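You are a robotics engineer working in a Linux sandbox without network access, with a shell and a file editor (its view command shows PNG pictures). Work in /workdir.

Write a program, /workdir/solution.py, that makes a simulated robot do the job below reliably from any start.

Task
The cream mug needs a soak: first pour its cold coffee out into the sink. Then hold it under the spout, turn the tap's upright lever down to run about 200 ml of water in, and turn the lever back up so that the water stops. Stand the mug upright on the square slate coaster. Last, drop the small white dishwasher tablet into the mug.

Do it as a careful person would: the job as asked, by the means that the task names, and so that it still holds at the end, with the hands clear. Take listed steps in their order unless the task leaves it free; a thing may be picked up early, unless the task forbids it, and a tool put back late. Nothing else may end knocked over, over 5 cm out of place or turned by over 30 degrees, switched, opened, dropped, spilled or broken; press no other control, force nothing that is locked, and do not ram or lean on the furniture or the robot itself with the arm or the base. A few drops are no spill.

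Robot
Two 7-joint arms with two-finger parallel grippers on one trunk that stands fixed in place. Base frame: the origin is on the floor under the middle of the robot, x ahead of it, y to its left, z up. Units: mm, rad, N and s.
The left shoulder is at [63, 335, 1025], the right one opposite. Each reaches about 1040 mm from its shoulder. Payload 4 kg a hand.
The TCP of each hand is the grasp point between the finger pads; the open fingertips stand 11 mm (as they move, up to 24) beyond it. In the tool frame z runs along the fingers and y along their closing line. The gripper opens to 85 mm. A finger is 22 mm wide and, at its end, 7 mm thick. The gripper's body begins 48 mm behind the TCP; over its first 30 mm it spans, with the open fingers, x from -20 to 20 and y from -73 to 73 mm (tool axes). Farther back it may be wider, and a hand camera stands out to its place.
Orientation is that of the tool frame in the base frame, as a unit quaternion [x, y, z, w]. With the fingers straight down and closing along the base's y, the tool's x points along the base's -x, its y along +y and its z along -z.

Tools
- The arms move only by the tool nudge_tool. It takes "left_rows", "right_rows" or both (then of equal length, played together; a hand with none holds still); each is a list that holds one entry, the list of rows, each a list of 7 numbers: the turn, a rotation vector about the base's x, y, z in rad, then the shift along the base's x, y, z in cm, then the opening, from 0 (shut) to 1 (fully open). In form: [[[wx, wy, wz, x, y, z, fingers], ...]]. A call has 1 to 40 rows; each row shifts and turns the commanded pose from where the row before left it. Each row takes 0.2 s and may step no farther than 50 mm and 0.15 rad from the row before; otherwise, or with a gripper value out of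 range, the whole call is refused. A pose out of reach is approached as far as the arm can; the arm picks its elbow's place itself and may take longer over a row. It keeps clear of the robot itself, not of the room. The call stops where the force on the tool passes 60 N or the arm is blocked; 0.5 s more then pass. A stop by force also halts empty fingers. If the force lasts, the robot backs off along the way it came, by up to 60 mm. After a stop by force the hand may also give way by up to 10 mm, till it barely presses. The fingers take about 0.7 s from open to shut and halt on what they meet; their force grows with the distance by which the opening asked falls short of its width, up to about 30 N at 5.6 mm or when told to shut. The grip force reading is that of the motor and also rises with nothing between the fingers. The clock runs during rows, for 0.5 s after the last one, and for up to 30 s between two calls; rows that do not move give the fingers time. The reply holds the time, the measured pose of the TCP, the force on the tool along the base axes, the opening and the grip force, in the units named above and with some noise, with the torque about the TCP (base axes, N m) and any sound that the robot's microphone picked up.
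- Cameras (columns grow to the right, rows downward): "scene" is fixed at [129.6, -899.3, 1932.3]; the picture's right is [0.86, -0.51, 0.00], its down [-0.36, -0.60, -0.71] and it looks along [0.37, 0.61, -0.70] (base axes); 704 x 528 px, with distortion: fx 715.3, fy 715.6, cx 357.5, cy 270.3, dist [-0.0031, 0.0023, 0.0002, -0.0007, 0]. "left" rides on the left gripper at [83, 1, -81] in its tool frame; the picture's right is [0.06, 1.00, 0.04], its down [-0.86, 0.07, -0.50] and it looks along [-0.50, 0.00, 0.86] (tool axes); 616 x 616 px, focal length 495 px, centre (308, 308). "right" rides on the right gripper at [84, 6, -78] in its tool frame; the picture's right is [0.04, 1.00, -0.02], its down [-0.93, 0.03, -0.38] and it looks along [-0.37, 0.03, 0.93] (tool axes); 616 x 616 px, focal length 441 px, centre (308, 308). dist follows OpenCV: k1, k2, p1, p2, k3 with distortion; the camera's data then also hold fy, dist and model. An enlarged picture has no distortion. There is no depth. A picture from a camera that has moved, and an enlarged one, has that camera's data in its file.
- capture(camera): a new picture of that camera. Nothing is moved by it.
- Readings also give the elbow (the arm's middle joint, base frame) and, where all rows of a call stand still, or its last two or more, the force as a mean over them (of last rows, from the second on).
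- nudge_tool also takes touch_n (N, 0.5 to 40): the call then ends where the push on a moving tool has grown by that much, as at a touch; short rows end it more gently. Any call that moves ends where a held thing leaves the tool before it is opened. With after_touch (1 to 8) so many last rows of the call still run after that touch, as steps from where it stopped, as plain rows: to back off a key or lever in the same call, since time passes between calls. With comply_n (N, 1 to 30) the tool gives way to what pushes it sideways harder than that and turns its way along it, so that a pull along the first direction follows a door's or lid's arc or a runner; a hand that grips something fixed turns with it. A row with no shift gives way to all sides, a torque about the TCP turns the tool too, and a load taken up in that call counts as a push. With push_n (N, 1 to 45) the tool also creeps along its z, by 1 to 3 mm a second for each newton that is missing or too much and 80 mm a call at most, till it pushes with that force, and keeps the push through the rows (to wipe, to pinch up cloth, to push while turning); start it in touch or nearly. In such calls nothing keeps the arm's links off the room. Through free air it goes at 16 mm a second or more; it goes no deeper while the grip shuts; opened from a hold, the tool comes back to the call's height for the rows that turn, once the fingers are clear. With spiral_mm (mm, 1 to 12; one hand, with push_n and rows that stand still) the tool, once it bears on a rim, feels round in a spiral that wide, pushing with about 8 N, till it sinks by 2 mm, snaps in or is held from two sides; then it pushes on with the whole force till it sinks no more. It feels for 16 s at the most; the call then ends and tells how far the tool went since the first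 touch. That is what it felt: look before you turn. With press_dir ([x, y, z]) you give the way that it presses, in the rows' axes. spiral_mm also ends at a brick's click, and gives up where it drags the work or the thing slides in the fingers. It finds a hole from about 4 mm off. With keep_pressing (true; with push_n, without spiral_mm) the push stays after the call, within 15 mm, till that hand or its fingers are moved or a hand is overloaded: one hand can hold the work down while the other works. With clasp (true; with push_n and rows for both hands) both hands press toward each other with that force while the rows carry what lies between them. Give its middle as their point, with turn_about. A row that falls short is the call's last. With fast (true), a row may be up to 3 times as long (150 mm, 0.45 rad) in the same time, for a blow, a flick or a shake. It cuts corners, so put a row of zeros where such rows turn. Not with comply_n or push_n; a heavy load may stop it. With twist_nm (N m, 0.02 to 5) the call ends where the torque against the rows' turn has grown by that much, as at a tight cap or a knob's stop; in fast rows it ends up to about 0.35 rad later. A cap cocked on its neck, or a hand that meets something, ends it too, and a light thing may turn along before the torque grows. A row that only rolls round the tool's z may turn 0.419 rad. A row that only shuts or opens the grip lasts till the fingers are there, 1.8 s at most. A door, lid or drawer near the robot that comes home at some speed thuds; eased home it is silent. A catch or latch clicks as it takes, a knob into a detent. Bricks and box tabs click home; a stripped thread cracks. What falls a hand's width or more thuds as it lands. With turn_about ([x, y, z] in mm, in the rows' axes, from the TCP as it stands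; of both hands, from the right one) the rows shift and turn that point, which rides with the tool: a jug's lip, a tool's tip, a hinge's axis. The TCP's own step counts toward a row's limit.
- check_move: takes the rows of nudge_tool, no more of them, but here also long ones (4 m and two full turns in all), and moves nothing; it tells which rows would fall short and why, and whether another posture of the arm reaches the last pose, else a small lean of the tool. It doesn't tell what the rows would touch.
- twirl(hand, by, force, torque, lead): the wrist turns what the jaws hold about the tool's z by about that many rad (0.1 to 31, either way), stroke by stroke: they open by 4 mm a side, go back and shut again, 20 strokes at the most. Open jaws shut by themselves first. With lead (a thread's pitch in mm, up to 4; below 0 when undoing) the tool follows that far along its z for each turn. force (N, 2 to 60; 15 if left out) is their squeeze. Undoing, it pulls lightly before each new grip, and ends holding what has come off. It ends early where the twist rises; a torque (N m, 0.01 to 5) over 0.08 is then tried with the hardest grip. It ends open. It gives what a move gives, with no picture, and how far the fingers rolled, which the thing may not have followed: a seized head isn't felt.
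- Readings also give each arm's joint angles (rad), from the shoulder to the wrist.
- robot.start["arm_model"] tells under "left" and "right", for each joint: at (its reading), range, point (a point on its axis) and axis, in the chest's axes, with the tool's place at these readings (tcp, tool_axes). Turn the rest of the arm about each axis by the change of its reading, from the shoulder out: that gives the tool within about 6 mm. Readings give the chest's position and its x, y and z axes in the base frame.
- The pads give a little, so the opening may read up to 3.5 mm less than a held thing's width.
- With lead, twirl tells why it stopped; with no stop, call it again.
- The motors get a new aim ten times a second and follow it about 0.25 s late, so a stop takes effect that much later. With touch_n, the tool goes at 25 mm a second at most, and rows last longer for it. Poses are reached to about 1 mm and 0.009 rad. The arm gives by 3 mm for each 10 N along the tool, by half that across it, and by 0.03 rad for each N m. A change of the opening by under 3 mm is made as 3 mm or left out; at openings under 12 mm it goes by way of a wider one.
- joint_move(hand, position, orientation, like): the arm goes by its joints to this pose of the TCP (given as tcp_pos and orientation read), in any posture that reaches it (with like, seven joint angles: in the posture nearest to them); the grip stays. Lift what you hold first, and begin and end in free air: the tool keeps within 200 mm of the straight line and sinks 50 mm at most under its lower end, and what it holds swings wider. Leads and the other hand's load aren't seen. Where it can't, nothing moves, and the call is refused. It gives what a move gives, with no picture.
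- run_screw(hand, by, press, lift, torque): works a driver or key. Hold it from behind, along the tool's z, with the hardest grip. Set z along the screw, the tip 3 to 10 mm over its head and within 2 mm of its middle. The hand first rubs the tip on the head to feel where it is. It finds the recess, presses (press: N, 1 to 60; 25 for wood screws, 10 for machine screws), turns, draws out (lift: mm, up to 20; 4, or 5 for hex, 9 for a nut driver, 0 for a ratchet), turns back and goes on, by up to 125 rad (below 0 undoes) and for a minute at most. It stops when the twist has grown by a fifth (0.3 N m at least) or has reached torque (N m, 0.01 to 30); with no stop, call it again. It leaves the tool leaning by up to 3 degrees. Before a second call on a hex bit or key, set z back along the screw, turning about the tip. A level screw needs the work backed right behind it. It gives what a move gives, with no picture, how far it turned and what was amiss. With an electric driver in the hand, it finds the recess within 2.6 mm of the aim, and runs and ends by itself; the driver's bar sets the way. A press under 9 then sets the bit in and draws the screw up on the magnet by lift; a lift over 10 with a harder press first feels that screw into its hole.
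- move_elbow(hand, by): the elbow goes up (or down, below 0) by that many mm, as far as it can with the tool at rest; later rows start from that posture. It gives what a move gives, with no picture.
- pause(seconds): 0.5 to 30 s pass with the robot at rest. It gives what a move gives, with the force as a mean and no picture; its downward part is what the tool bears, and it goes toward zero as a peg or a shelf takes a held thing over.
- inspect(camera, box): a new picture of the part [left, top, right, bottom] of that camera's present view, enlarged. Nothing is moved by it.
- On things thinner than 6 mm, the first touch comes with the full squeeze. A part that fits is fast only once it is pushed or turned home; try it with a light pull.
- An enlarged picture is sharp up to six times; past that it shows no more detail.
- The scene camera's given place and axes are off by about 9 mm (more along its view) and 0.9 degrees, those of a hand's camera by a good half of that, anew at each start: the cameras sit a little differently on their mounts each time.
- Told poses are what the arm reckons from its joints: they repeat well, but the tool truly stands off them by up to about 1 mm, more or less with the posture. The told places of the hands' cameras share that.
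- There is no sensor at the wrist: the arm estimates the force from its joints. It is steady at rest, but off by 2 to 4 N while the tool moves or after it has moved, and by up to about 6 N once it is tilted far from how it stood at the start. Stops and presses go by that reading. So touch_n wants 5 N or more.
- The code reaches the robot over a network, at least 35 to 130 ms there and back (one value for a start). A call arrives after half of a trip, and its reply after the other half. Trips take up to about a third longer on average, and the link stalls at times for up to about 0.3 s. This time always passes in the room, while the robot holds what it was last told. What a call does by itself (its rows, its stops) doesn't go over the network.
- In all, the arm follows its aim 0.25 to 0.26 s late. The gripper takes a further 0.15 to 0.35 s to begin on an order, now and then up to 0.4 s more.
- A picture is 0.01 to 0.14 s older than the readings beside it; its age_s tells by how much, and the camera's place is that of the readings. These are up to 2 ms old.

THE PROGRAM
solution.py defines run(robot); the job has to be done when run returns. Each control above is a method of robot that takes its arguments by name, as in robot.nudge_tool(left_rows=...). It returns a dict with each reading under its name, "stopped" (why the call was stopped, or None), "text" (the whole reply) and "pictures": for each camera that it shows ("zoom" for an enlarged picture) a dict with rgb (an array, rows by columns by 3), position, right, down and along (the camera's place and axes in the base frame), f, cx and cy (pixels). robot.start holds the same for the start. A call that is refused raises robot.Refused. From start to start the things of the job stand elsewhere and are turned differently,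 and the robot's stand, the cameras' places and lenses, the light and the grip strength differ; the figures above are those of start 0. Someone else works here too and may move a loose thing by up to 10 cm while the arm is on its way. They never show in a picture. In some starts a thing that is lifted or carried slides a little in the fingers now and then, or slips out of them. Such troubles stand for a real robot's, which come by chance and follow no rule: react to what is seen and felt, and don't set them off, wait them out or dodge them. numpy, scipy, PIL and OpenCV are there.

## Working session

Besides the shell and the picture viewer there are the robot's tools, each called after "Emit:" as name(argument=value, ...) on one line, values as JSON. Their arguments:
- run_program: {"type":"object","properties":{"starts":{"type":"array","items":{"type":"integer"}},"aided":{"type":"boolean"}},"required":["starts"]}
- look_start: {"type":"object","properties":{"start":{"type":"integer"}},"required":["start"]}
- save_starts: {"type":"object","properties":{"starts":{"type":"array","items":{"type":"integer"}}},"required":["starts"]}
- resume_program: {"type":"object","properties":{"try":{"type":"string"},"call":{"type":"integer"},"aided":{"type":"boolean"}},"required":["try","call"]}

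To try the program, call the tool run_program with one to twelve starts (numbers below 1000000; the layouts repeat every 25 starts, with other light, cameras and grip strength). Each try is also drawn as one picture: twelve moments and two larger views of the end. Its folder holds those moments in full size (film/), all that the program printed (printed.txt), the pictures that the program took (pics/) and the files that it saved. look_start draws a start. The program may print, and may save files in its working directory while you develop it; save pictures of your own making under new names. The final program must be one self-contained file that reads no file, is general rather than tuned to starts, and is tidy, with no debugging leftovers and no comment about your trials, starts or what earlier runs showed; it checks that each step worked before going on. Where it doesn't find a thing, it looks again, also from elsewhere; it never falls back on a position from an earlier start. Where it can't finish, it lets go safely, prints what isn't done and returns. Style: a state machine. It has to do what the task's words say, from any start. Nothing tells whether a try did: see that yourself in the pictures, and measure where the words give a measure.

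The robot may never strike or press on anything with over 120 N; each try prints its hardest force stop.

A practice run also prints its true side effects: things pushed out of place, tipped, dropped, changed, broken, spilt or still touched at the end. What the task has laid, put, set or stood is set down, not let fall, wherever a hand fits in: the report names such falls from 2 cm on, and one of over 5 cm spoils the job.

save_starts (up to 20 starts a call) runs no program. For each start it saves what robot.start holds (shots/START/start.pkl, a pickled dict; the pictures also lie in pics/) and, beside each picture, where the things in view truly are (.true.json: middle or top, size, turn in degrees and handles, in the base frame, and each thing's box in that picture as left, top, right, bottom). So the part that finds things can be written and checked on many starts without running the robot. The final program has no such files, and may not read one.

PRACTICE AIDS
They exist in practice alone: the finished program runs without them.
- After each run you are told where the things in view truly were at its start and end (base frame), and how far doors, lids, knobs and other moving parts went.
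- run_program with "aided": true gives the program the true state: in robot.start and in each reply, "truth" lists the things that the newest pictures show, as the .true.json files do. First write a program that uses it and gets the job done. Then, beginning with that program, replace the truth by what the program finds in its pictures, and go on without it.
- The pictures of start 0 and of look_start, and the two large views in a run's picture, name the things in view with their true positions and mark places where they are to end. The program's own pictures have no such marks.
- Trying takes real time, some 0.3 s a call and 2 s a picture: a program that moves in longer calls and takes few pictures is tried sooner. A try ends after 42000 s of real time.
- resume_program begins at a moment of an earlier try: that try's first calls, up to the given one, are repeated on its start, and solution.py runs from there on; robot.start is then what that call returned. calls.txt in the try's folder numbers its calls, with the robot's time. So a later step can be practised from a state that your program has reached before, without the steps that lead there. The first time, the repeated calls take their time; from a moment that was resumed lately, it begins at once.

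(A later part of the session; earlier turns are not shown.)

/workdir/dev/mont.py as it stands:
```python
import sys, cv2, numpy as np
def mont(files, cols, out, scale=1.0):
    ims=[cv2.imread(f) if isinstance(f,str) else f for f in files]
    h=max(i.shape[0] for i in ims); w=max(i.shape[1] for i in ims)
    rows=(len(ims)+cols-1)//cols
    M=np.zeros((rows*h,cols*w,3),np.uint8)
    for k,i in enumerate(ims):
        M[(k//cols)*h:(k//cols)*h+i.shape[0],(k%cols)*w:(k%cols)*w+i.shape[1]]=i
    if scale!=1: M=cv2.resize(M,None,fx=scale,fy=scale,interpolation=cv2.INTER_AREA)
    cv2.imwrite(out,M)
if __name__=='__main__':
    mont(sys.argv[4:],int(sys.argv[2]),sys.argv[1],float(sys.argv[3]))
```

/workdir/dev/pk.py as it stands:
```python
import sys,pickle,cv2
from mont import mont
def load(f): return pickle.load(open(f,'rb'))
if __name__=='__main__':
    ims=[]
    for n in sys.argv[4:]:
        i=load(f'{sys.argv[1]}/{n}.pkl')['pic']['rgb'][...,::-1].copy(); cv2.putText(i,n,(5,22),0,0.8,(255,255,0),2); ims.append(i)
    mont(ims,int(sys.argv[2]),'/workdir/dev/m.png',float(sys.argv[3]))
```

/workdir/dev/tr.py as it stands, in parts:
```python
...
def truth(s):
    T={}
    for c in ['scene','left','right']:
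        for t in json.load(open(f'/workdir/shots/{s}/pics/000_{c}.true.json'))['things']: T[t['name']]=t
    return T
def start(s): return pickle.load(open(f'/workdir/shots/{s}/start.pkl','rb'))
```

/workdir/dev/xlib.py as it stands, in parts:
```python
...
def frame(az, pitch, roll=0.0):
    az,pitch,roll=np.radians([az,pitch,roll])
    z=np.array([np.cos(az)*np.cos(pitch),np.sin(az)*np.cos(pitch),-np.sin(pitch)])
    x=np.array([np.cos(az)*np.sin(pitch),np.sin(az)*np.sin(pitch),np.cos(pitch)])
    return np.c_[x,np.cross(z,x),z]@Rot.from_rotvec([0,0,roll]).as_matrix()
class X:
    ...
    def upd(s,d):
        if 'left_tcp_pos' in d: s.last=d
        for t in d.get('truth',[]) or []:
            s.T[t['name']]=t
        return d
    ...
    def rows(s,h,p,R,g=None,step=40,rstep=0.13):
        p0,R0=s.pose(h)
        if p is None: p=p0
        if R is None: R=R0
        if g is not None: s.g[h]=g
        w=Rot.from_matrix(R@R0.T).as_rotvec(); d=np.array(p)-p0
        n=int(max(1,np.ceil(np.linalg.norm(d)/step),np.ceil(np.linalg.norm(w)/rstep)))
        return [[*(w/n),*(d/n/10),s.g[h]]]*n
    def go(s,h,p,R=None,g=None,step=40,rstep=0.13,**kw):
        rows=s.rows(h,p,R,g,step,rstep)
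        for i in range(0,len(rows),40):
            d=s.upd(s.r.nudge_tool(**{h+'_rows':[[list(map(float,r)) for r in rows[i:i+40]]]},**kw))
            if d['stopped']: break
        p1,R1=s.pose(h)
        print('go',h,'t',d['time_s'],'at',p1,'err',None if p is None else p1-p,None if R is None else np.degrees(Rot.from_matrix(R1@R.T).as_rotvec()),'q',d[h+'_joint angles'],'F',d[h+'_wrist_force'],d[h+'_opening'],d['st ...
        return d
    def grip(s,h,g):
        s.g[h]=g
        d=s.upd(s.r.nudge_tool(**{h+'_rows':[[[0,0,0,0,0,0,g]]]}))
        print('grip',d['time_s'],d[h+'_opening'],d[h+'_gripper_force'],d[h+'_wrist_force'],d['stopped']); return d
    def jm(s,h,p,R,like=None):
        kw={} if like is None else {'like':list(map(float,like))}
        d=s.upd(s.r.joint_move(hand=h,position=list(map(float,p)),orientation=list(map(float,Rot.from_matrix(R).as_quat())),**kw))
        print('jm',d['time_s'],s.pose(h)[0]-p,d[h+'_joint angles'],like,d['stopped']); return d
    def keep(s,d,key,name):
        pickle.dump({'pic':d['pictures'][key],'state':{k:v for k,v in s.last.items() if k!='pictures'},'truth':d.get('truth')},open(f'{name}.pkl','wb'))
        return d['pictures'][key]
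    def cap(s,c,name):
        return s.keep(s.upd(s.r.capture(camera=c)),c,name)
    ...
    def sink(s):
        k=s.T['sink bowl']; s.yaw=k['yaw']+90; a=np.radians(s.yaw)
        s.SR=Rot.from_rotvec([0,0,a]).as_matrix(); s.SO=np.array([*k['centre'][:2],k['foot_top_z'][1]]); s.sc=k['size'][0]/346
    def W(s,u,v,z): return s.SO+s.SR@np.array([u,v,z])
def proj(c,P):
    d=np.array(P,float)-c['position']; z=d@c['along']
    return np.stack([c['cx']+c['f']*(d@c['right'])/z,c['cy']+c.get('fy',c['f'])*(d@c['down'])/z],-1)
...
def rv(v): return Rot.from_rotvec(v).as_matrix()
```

View /workdir/dev/m.png

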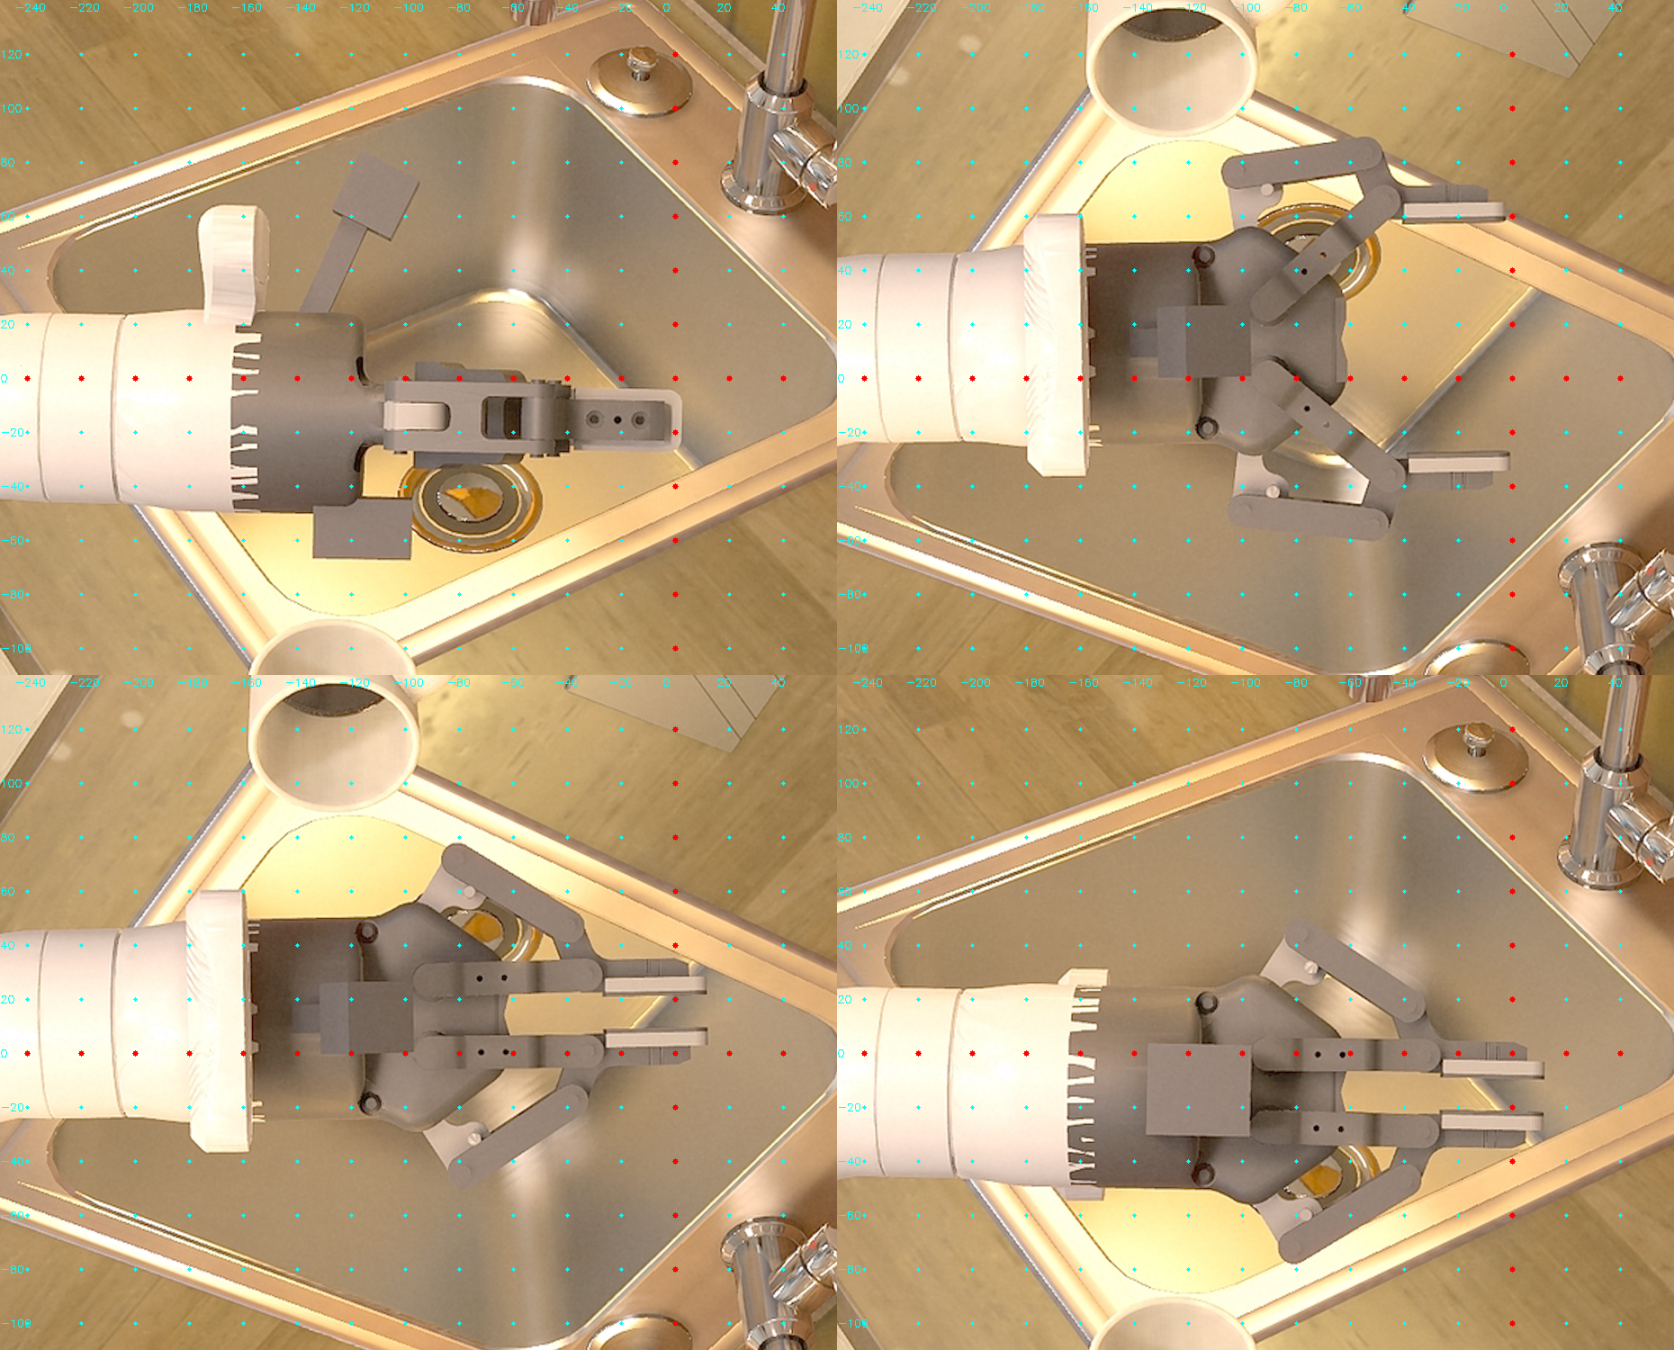

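```bash
cd /workdir; cat > dev/e5.py <<'E'
def run(robot):
    x=X(robot); x.g['left']=0
    piv=np.array([987,-58,942.]); L=np.array([988,-58.5,1026.]); beta=35; R0=frame(beta,3)
    p,R=x.pose('right'); x.grip('right',0.4); x.go('right',p-R[:,2]*70,R)
    x.go('right',L-R0[:,2]*80,R0); x.cap('right','pre'); x.go('right',L-R0[:,2]*8,R0,step=10); x.grip('right',0); x.cap('right','l')
    def pose(a):
        r=rv(np.radians(a)*np.array([0,-1,0.])); rod=r[:,2]; z=R0[:,2]; y=np.cross(z,rod); y/=np.linalg.norm(y)
        return piv+r@(L-piv)-8*z, np.c_[np.cross(y,z),y,z]
    cur=[0]
    def lever(a,n):
        A=np.linspace(cur[0],a,n+1); rows=[]
        for a0,a1 in zip(A,A[1:]):
            (p0,r0),(p1,r1)=pose(a0),pose(a1); rows.append([*Rot.from_matrix(r1@r0.T).as_rotvec(),*((p1-p0)/10),0])
        d=x.upd(robot.nudge_tool(right_rows=[[list(map(float,r)) for r in rows]])); cur[0]=a; x.cap('right',f'l{a}')
        print('lever',a,d['time_s'],x.T['tap lever']['now'],d['right_wrist_force'],d['right_torque'],d['right_opening'],x.pose('right')[0]-pose(a)[0],'W',d['left_wrist_force'],d['stopped'],[l for l in d['text'].split('\n') if not l.startswith(('left','right','chest','time'))])
    def w(n=1):
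        for i in range(n):
            d=x.upd(robot.pause(seconds=0.5)); print('  t',d['time_s'],d['left_mean force'],d['right_mean force'],x.pose('right')[0]-pose(cur[0])[0])
    w(2); x.cap('left','m0')
    lever(10,3); lever(32,5); x.cap('left','m1'); lever(8,5); x.cap('left','m2'); w(1); lever(-3,3); x.cap('left','m3'); w(1); lever(-6,1); lever(-9,1); lever(-12,1); w(2); lever(-5,2); x.grip('right',0.4); w(2); x.cap('left','m4')
E
cat dev/xlib.py dev/e5.py > solution.py
```

```text
(no output)
```

Emit:
resume_program(try="runs/005_start0", call=41, aided=true)

```text
start 0: the program ran to its end; ended at 94 s after 37 calls; force stops 0; side effects: mug is still touched; picture: runs/008_start0/film.png
truly, at the start (base frame, mm): mug middle [538.0, -272.0, 937.0], turned -64.0 degrees; sink bowl middle [758.0, 3.0, 735.0], turned -89.0 degrees; slate coaster middle [690.0, -335.0, 893.0], turned -96.0 degrees; dishwasher tablet middle [610.0, -476.0, 898.0], turned -59.0 degrees; dishwasher power button middle [473.0, -444.0, 753.0], slid to -0.0 (shut 0.0, open 2.0); dishwasher program dial middle [465.0, -503.0, 759.0], turned to 0.0 degrees (shut 0.0, open 240.0)
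truly, at the end (base frame, mm): mug middle [808.0, -5.0, 934.0], turned -43.0 degrees; sink bowl middle [758.0, 3.0, 735.0], turned -89.0 degrees; slate coaster middle [690.0, -335.0, 893.0], turned -96.0 degrees; dishwasher tablet middle [610.0, -476.0, 898.0], turned -59.0 degrees; tap lever middle [988.0, -53.0, 961.0], turned to -0.0 degrees (shut 0.0, open 40.0); tap spout middle [910.0, 5.0, 1157.0], turned to -0.0 degrees (shut 0.0, open 60.0); plug middle [976.0, 123.0, 906.0], turned -134.0 degrees
truly, parts that move: dishwasher power button slides from 0 (shut) to 2 (open) mm: -0 at the start, -0 to -0 on the way, -0 at the end; dishwasher program dial turns from 0 (shut) to 240 (open) degrees: 0 at the start, 0 to 0 on the way, 0 at the end; tap lever turns from 0 (shut) to 40 (open) degrees: 0 at the start, 0 to 21.1 on the way, -0 at the end; tap spout turns from 0 (shut) to 60 (open) degrees: 0 at the start, 0 to 0 on the way, -0 at the end
 0.66, -0.154, -0.857] F [-1.4, -2.2, -3.9] 34.5 None
go right t 69.7 at [ 922.7 -104.3 1030.9] err [0.14 0.02 0.71] [ 0.22 -0.13 -0.18] q [0.166, 1.04, 0.183, 1.197, 0.747, -0.85, -0.703] F [-2.7, -2.3, -3.9] 34.5 None
go right t 72.1 at [ 980.9  -63.  1025.7] err [-0.56  0.08 -0.72] [-0.19  0.08 -0.02] q [0.192, 1.19, 0.173, 0.838, 0.857, -0.663, -0.888] F [-2.3, -1.8, -4.4] 34.5 None
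grip 73.3 11.6 29.8 [-3.4, -0.8, -4.2] None
  t 74.5 [2.6, -1.14, -6.01] [-2.94, -0.11, -4.01] [-1.16  0.78 -0.52]
  t 75.6 [2.58, -1.13, -6.01] [-3.06, 0.31, -4.01] [-1.16  0.78 -0.52]
lever 10 76.8 2.9 [22.7, 6.5, -3.4] [1.35, 0.1, 0.2] 13.3 [8.75 0.68 0.08] W [2.5, -0.9, -6.1] None ['hardest press of base, trunk or arm so far: 49 N', 'stops so far: 1']
lever 32 78.5 21.0 [24.0, 2.9, -0.4] [1.22, 0.14, 0.56] 14.8 [ 9.91 -1.92  5.02] W [2.5, -0.8, -6.5] None ['hardest press of base, trunk or arm so far: 49 N', 'stops so far: 1']
lever 8 80.3 13.7 [-36.3, -7.9, -4.5] [0.37, -0.21, 0.61] 11.2 [-11.56  -1.12  -3.44] W [2.5, 0.2, -6.8] None ['hardest press of base, trunk or arm so far: 49 N', 'stops so far: 1']
  t 81.6 [2.57, 0.13, -7.06] [-34.41, -7.25, -4.6] [-11.26  -1.02  -3.44]
lever -3 82.8 3.1 [-34.2, -6.7, -4.2] [0.29, -0.23, 0.72] 10.8 [-10.75   0.18  -1.65] W [2.7, 0.1, -7.2] None ['hardest press of base, trunk or arm so far: 49 N', 'stops so far: 1']
  t 84.1 [2.75, 0.13, -7.27] [-33.97, -6.49, -4.1] [-10.45   0.28  -1.65]
lever -6 84.9 -0.0 [-33.8, -7.3, -4.1] [0.27, -0.31, 0.72] 10.8 [-10.33   0.68  -1.35] W [2.7, 0.2, -7.2] None ['hardest press of base, trunk or arm so far: 49 N', 'stops so far: 1']
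lever -9 85.8 -0.0 [-39.9, -6.6, -4.5] [-0.04, -0.77, 0.69] 11.2 [-12.08   2.18  -0.33] W [2.6, 0.0, -7.5] None ['hardest press of base, trunk or arm so far: 49 N', 'stops so far: 1']
lever -12 86.7 -0.0 [-41.5, -4.1, -3.4] [0.0, -0.74, 0.37] 11.6 [-12.7    4.78   0.22] W [2.6, 0.1, -7.5] None ['hardest press of base, trunk or arm so far: 49 N', 'stops so far: 1']
  t 87.8 [2.49, 0.16, -7.47] [-41.45, -4.17, -3.33] [-12.5    4.88   0.22]
  t 88.9 [2.49, 0.16, -7.47] [-41.44, -4.18, -3.3] [-12.5    4.88   0.22]
lever -5 89.9 -0.0 [-7.5, 2.7, -4.0] [0.55, -0.53, 0.33] 10.8 [-2.27  4.98 -1.31] W [2.5, 0.4, -7.2] None ['hardest press of base, trunk or arm so far: 49 N', 'stops so far: 1']
grip 92.0 34.5 0.2 [-2.1, -2.0, -3.9] None
  t 93.1 [2.36, 0.33, -7.24] [-2.11, -1.97, -3.83] [-2.17  4.98 -1.41]
  t 94.1 [2.36, 0.33, -7.23] [-2.11, -1.97, -3.83] [-2.17  4.98 -1.41]
```

```bash
cd /workdir; D=$(ls -d runs/* | tail -1); cut -c1-300 $D/printed.txt | head -14; python3 dev/pk.py $D 5 0.5 l l10 l32 l8 l-3 l-12 m1 m2 m3 m4
```

```text
grip 67.1 34.5 0.1 [-2.0, -2.3, -3.2] None
go right t 68.2 at [ 916.4  -76.4 1046.3] err [-0.51  0.11 -0.22] [-0.01  0.09  0.01] q [0.421, 0.878, 0.265, 1.173, 0.66, -0.154, -0.857] F [-1.4, -2.2, -3.9] 34.5 None
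go right t 69.7 at [ 922.7 -104.3 1030.9] err [0.14 0.02 0.71] [ 0.22 -0.13 -0.18] q [0.166, 1.04, 0.183, 1.197, 0.747, -0.85, -0.703] F [-2.7, -2.3, -3.9] 34.5 None
go right t 72.1 at [ 980.9  -63.  1025.7] err [-0.56  0.08 -0.72] [-0.19  0.08 -0.02] q [0.192, 1.19, 0.173, 0.838, 0.857, -0.663, -0.888] F [-2.3, -1.8, -4.4] 34.5 None
grip 73.3 11.6 29.8 [-3.4, -0.8, -4.2] None
  t 74.5 [2.6, -1.14, -6.01] [-2.94, -0.11, -4.01] [-1.16  0.78 -0.52]
  t 75.6 [2.58, -1.13, -6.01] [-3.06, 0.31, -4.01] [-1.16  0.78 -0.52]
lever 10 76.8 2.9 [22.7, 6.5, -3.4] [1.35, 0.1, 0.2] 13.3 [8.75 0.68 0.08] W [2.5, -0.9, -6.1] None ['hardest press of base, trunk or arm so far: 49 N', 'stops so far: 1']
lever 32 78.5 21.0 [24.0, 2.9, -0.4] [1.22, 0.14, 0.56] 14.8 [ 9.91 -1.92  5.02] W [2.5, -0.8, -6.5] None ['hardest press of base, trunk or arm so far: 49 N', 'stops so far: 1']
lever 8 80.3 13.7 [-36.3, -7.9, -4.5] [0.37, -0.21, 0.61] 11.2 [-11.56  -1.12  -3.44] W [2.5, 0.2, -6.8] None ['hardest press of base, trunk or arm so far: 49 N', 'stops so far: 1']
  t 81.6 [2.57, 0.13, -7.06] [-34.41, -7.25, -4.6] [-11.26  -1.02  -3.44]
lever -3 82.8 3.1 [-34.2, -6.7, -4.2] [0.29, -0.23, 0.72] 10.8 [-10.75   0.18  -1.65] W [2.7, 0.1, -7.2] None ['hardest press of base, trunk or arm so far: 49 N', 'stops so far: 1']
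  t 84.1 [2.75, 0.13, -7.27] [-33.97, -6.49, -4.1] [-10.45   0.28  -1.65]
lever -6 84.9 -0.0 [-33.8, -7.3, -4.1] [0.27, -0.31, 0.72] 10.8 [-10.33   0.68  -1.35] W [2.7, 0.2, -7.2] None ['hardest press of base, trunk or arm so far: 49 N', 'stops so far: 1']
```

View /workdir/dev/m.png

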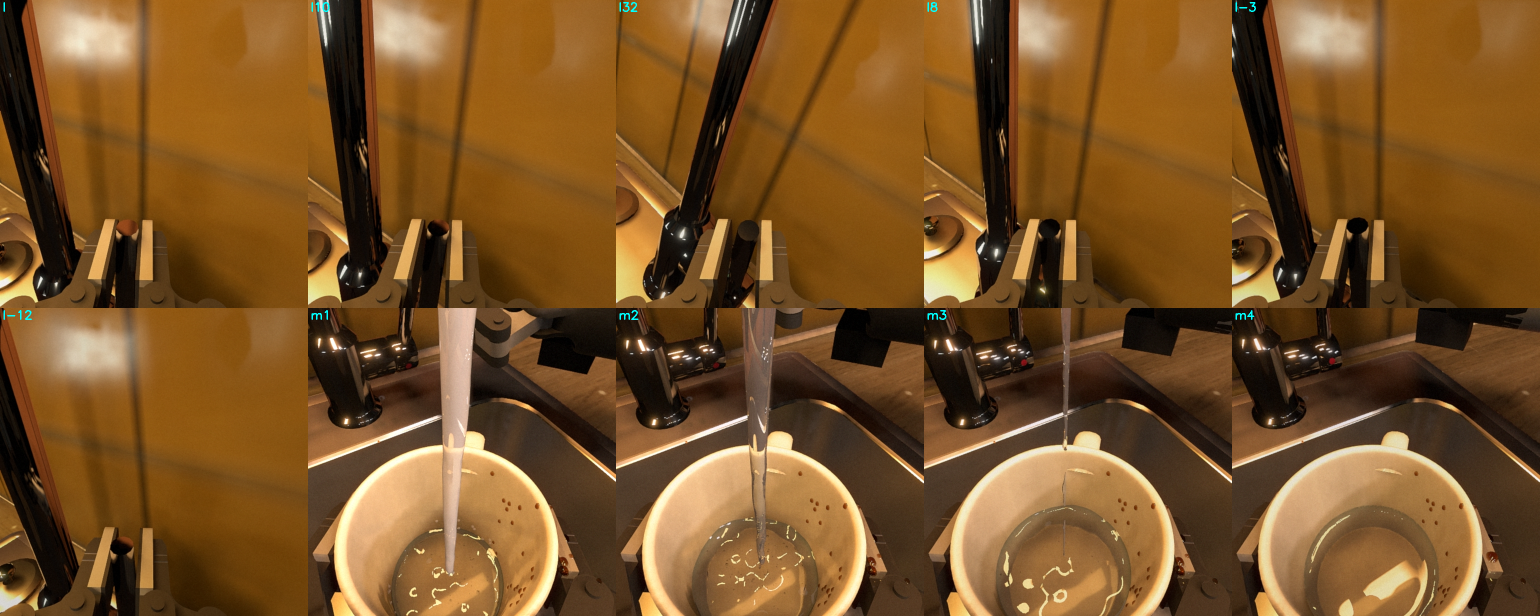

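```bash
cd /workdir/dev
python3 - <<'E'
from xlib import *; from tr import *
U,V=np.meshgrid(np.arange(400,-400,-1.),np.arange(500,-1100,-1.),indexing='ij')
acc=np.zeros(U.shape+(3,));n=np.zeros(U.shape+(1,))
for s in list(range(27))+[30]:
    T=truth(s); d=start(s); k=T['sink bowl']; sc=k['size'][0]/346; R=rv([0,0,np.radians(k['yaw']+90)]); O=np.array([*k['centre'][:2],k['foot_top_z'][1]])
    c=d['pictures']['scene']
    # align with the tablet as seen
    P=O+sc*np.stack([U,V,0*U],-1)@R.T
    u=proj(c,P).astype(np.float32)
    b=[t for t in json.load(open(f'../shots/{s}/pics/000_scene.true.json'))['things'] if t['name']=='slate coaster'][0]
    u+=(np.array([b['box'][0]+b['box'][2],b['box'][1]+b['box'][3]])/2-proj(c,b['centre'])).astype(np.float32)
    im=cv2.remap(c['rgb'][...,::-1],u[...,0],u[...,1],1); m=cv2.remap(np.ones(c['rgb'].shape[:2],np.float32),u[...,0],u[...,1],1)[...,None]
    acc+=im; n+=m
im=(acc/np.maximum(n,1)*1.3).clip(0,255).astype(np.uint8)
for u in range(-400,401,100):
    cv2.putText(im,str(u),(0,400-u+4),0,0.45,(255,255,0))
    for v in range(-1100,501,100): cv2.circle(im,(500-v,400-u),2,(255,255,0),-1); cv2.putText(im,str(v),(500-v-15,12),0,0.45,(255,255,0))
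cv2.imwrite('m.png',im)
# cabinet bottom front edge: planes through hand-read image lines (montage coords /0.7)
def plane(s,a,b,off):
    T=truth(s); c=start(s)['pictures']['scene']; k=T['sink bowl']; sc=k['size'][0]/346; R=rv([0,0,np.radians(k['yaw']+90)]); O=np.array([*k['centre'][:2],k['foot_top_z'][1]])
    p=(np.array(a)+b)/2-off; p/=0.7; r=R.T@(c['along']+c['right']*(p[0]-c['cx'])/c['f']+c['down']*(p[1]-c['cy'])/c['f']); o=R.T@(c['position']-O)/sc
    nn=np.array([r[2],-r[0]]); nn/=np.linalg.norm(nn); return nn, nn@o[[0,2]]
L=[plane(0,(310,0),(492,115),(0,0)),plane(1,(819,0),(985,137),(493,0)),plane(2,(1240,0),(1477,138),(986,0)),plane(3,(1838,0),(1970,112),(1478,0)),plane(5,(768,370),(985,453),(493,370)),plane(4,(0,572),(295,370),(0,370)),plane(10,(1287,739),(1477,785),(986,739)),plane(9,(852,739),(985,935),(493,739))]
A=np.array([l[0] for l in L]); b=np.array([l[1] for l in L]); x=np.linalg.lstsq(A,b)[0]; print('cabinet edge u,z',x,A@x-b)
E
```

```text
cabinet edge u,z [ 37.63 610.91] [-31.92  -0.21  -0.98 -19.35  47.41  10.97  -2.81  -2.98]
```

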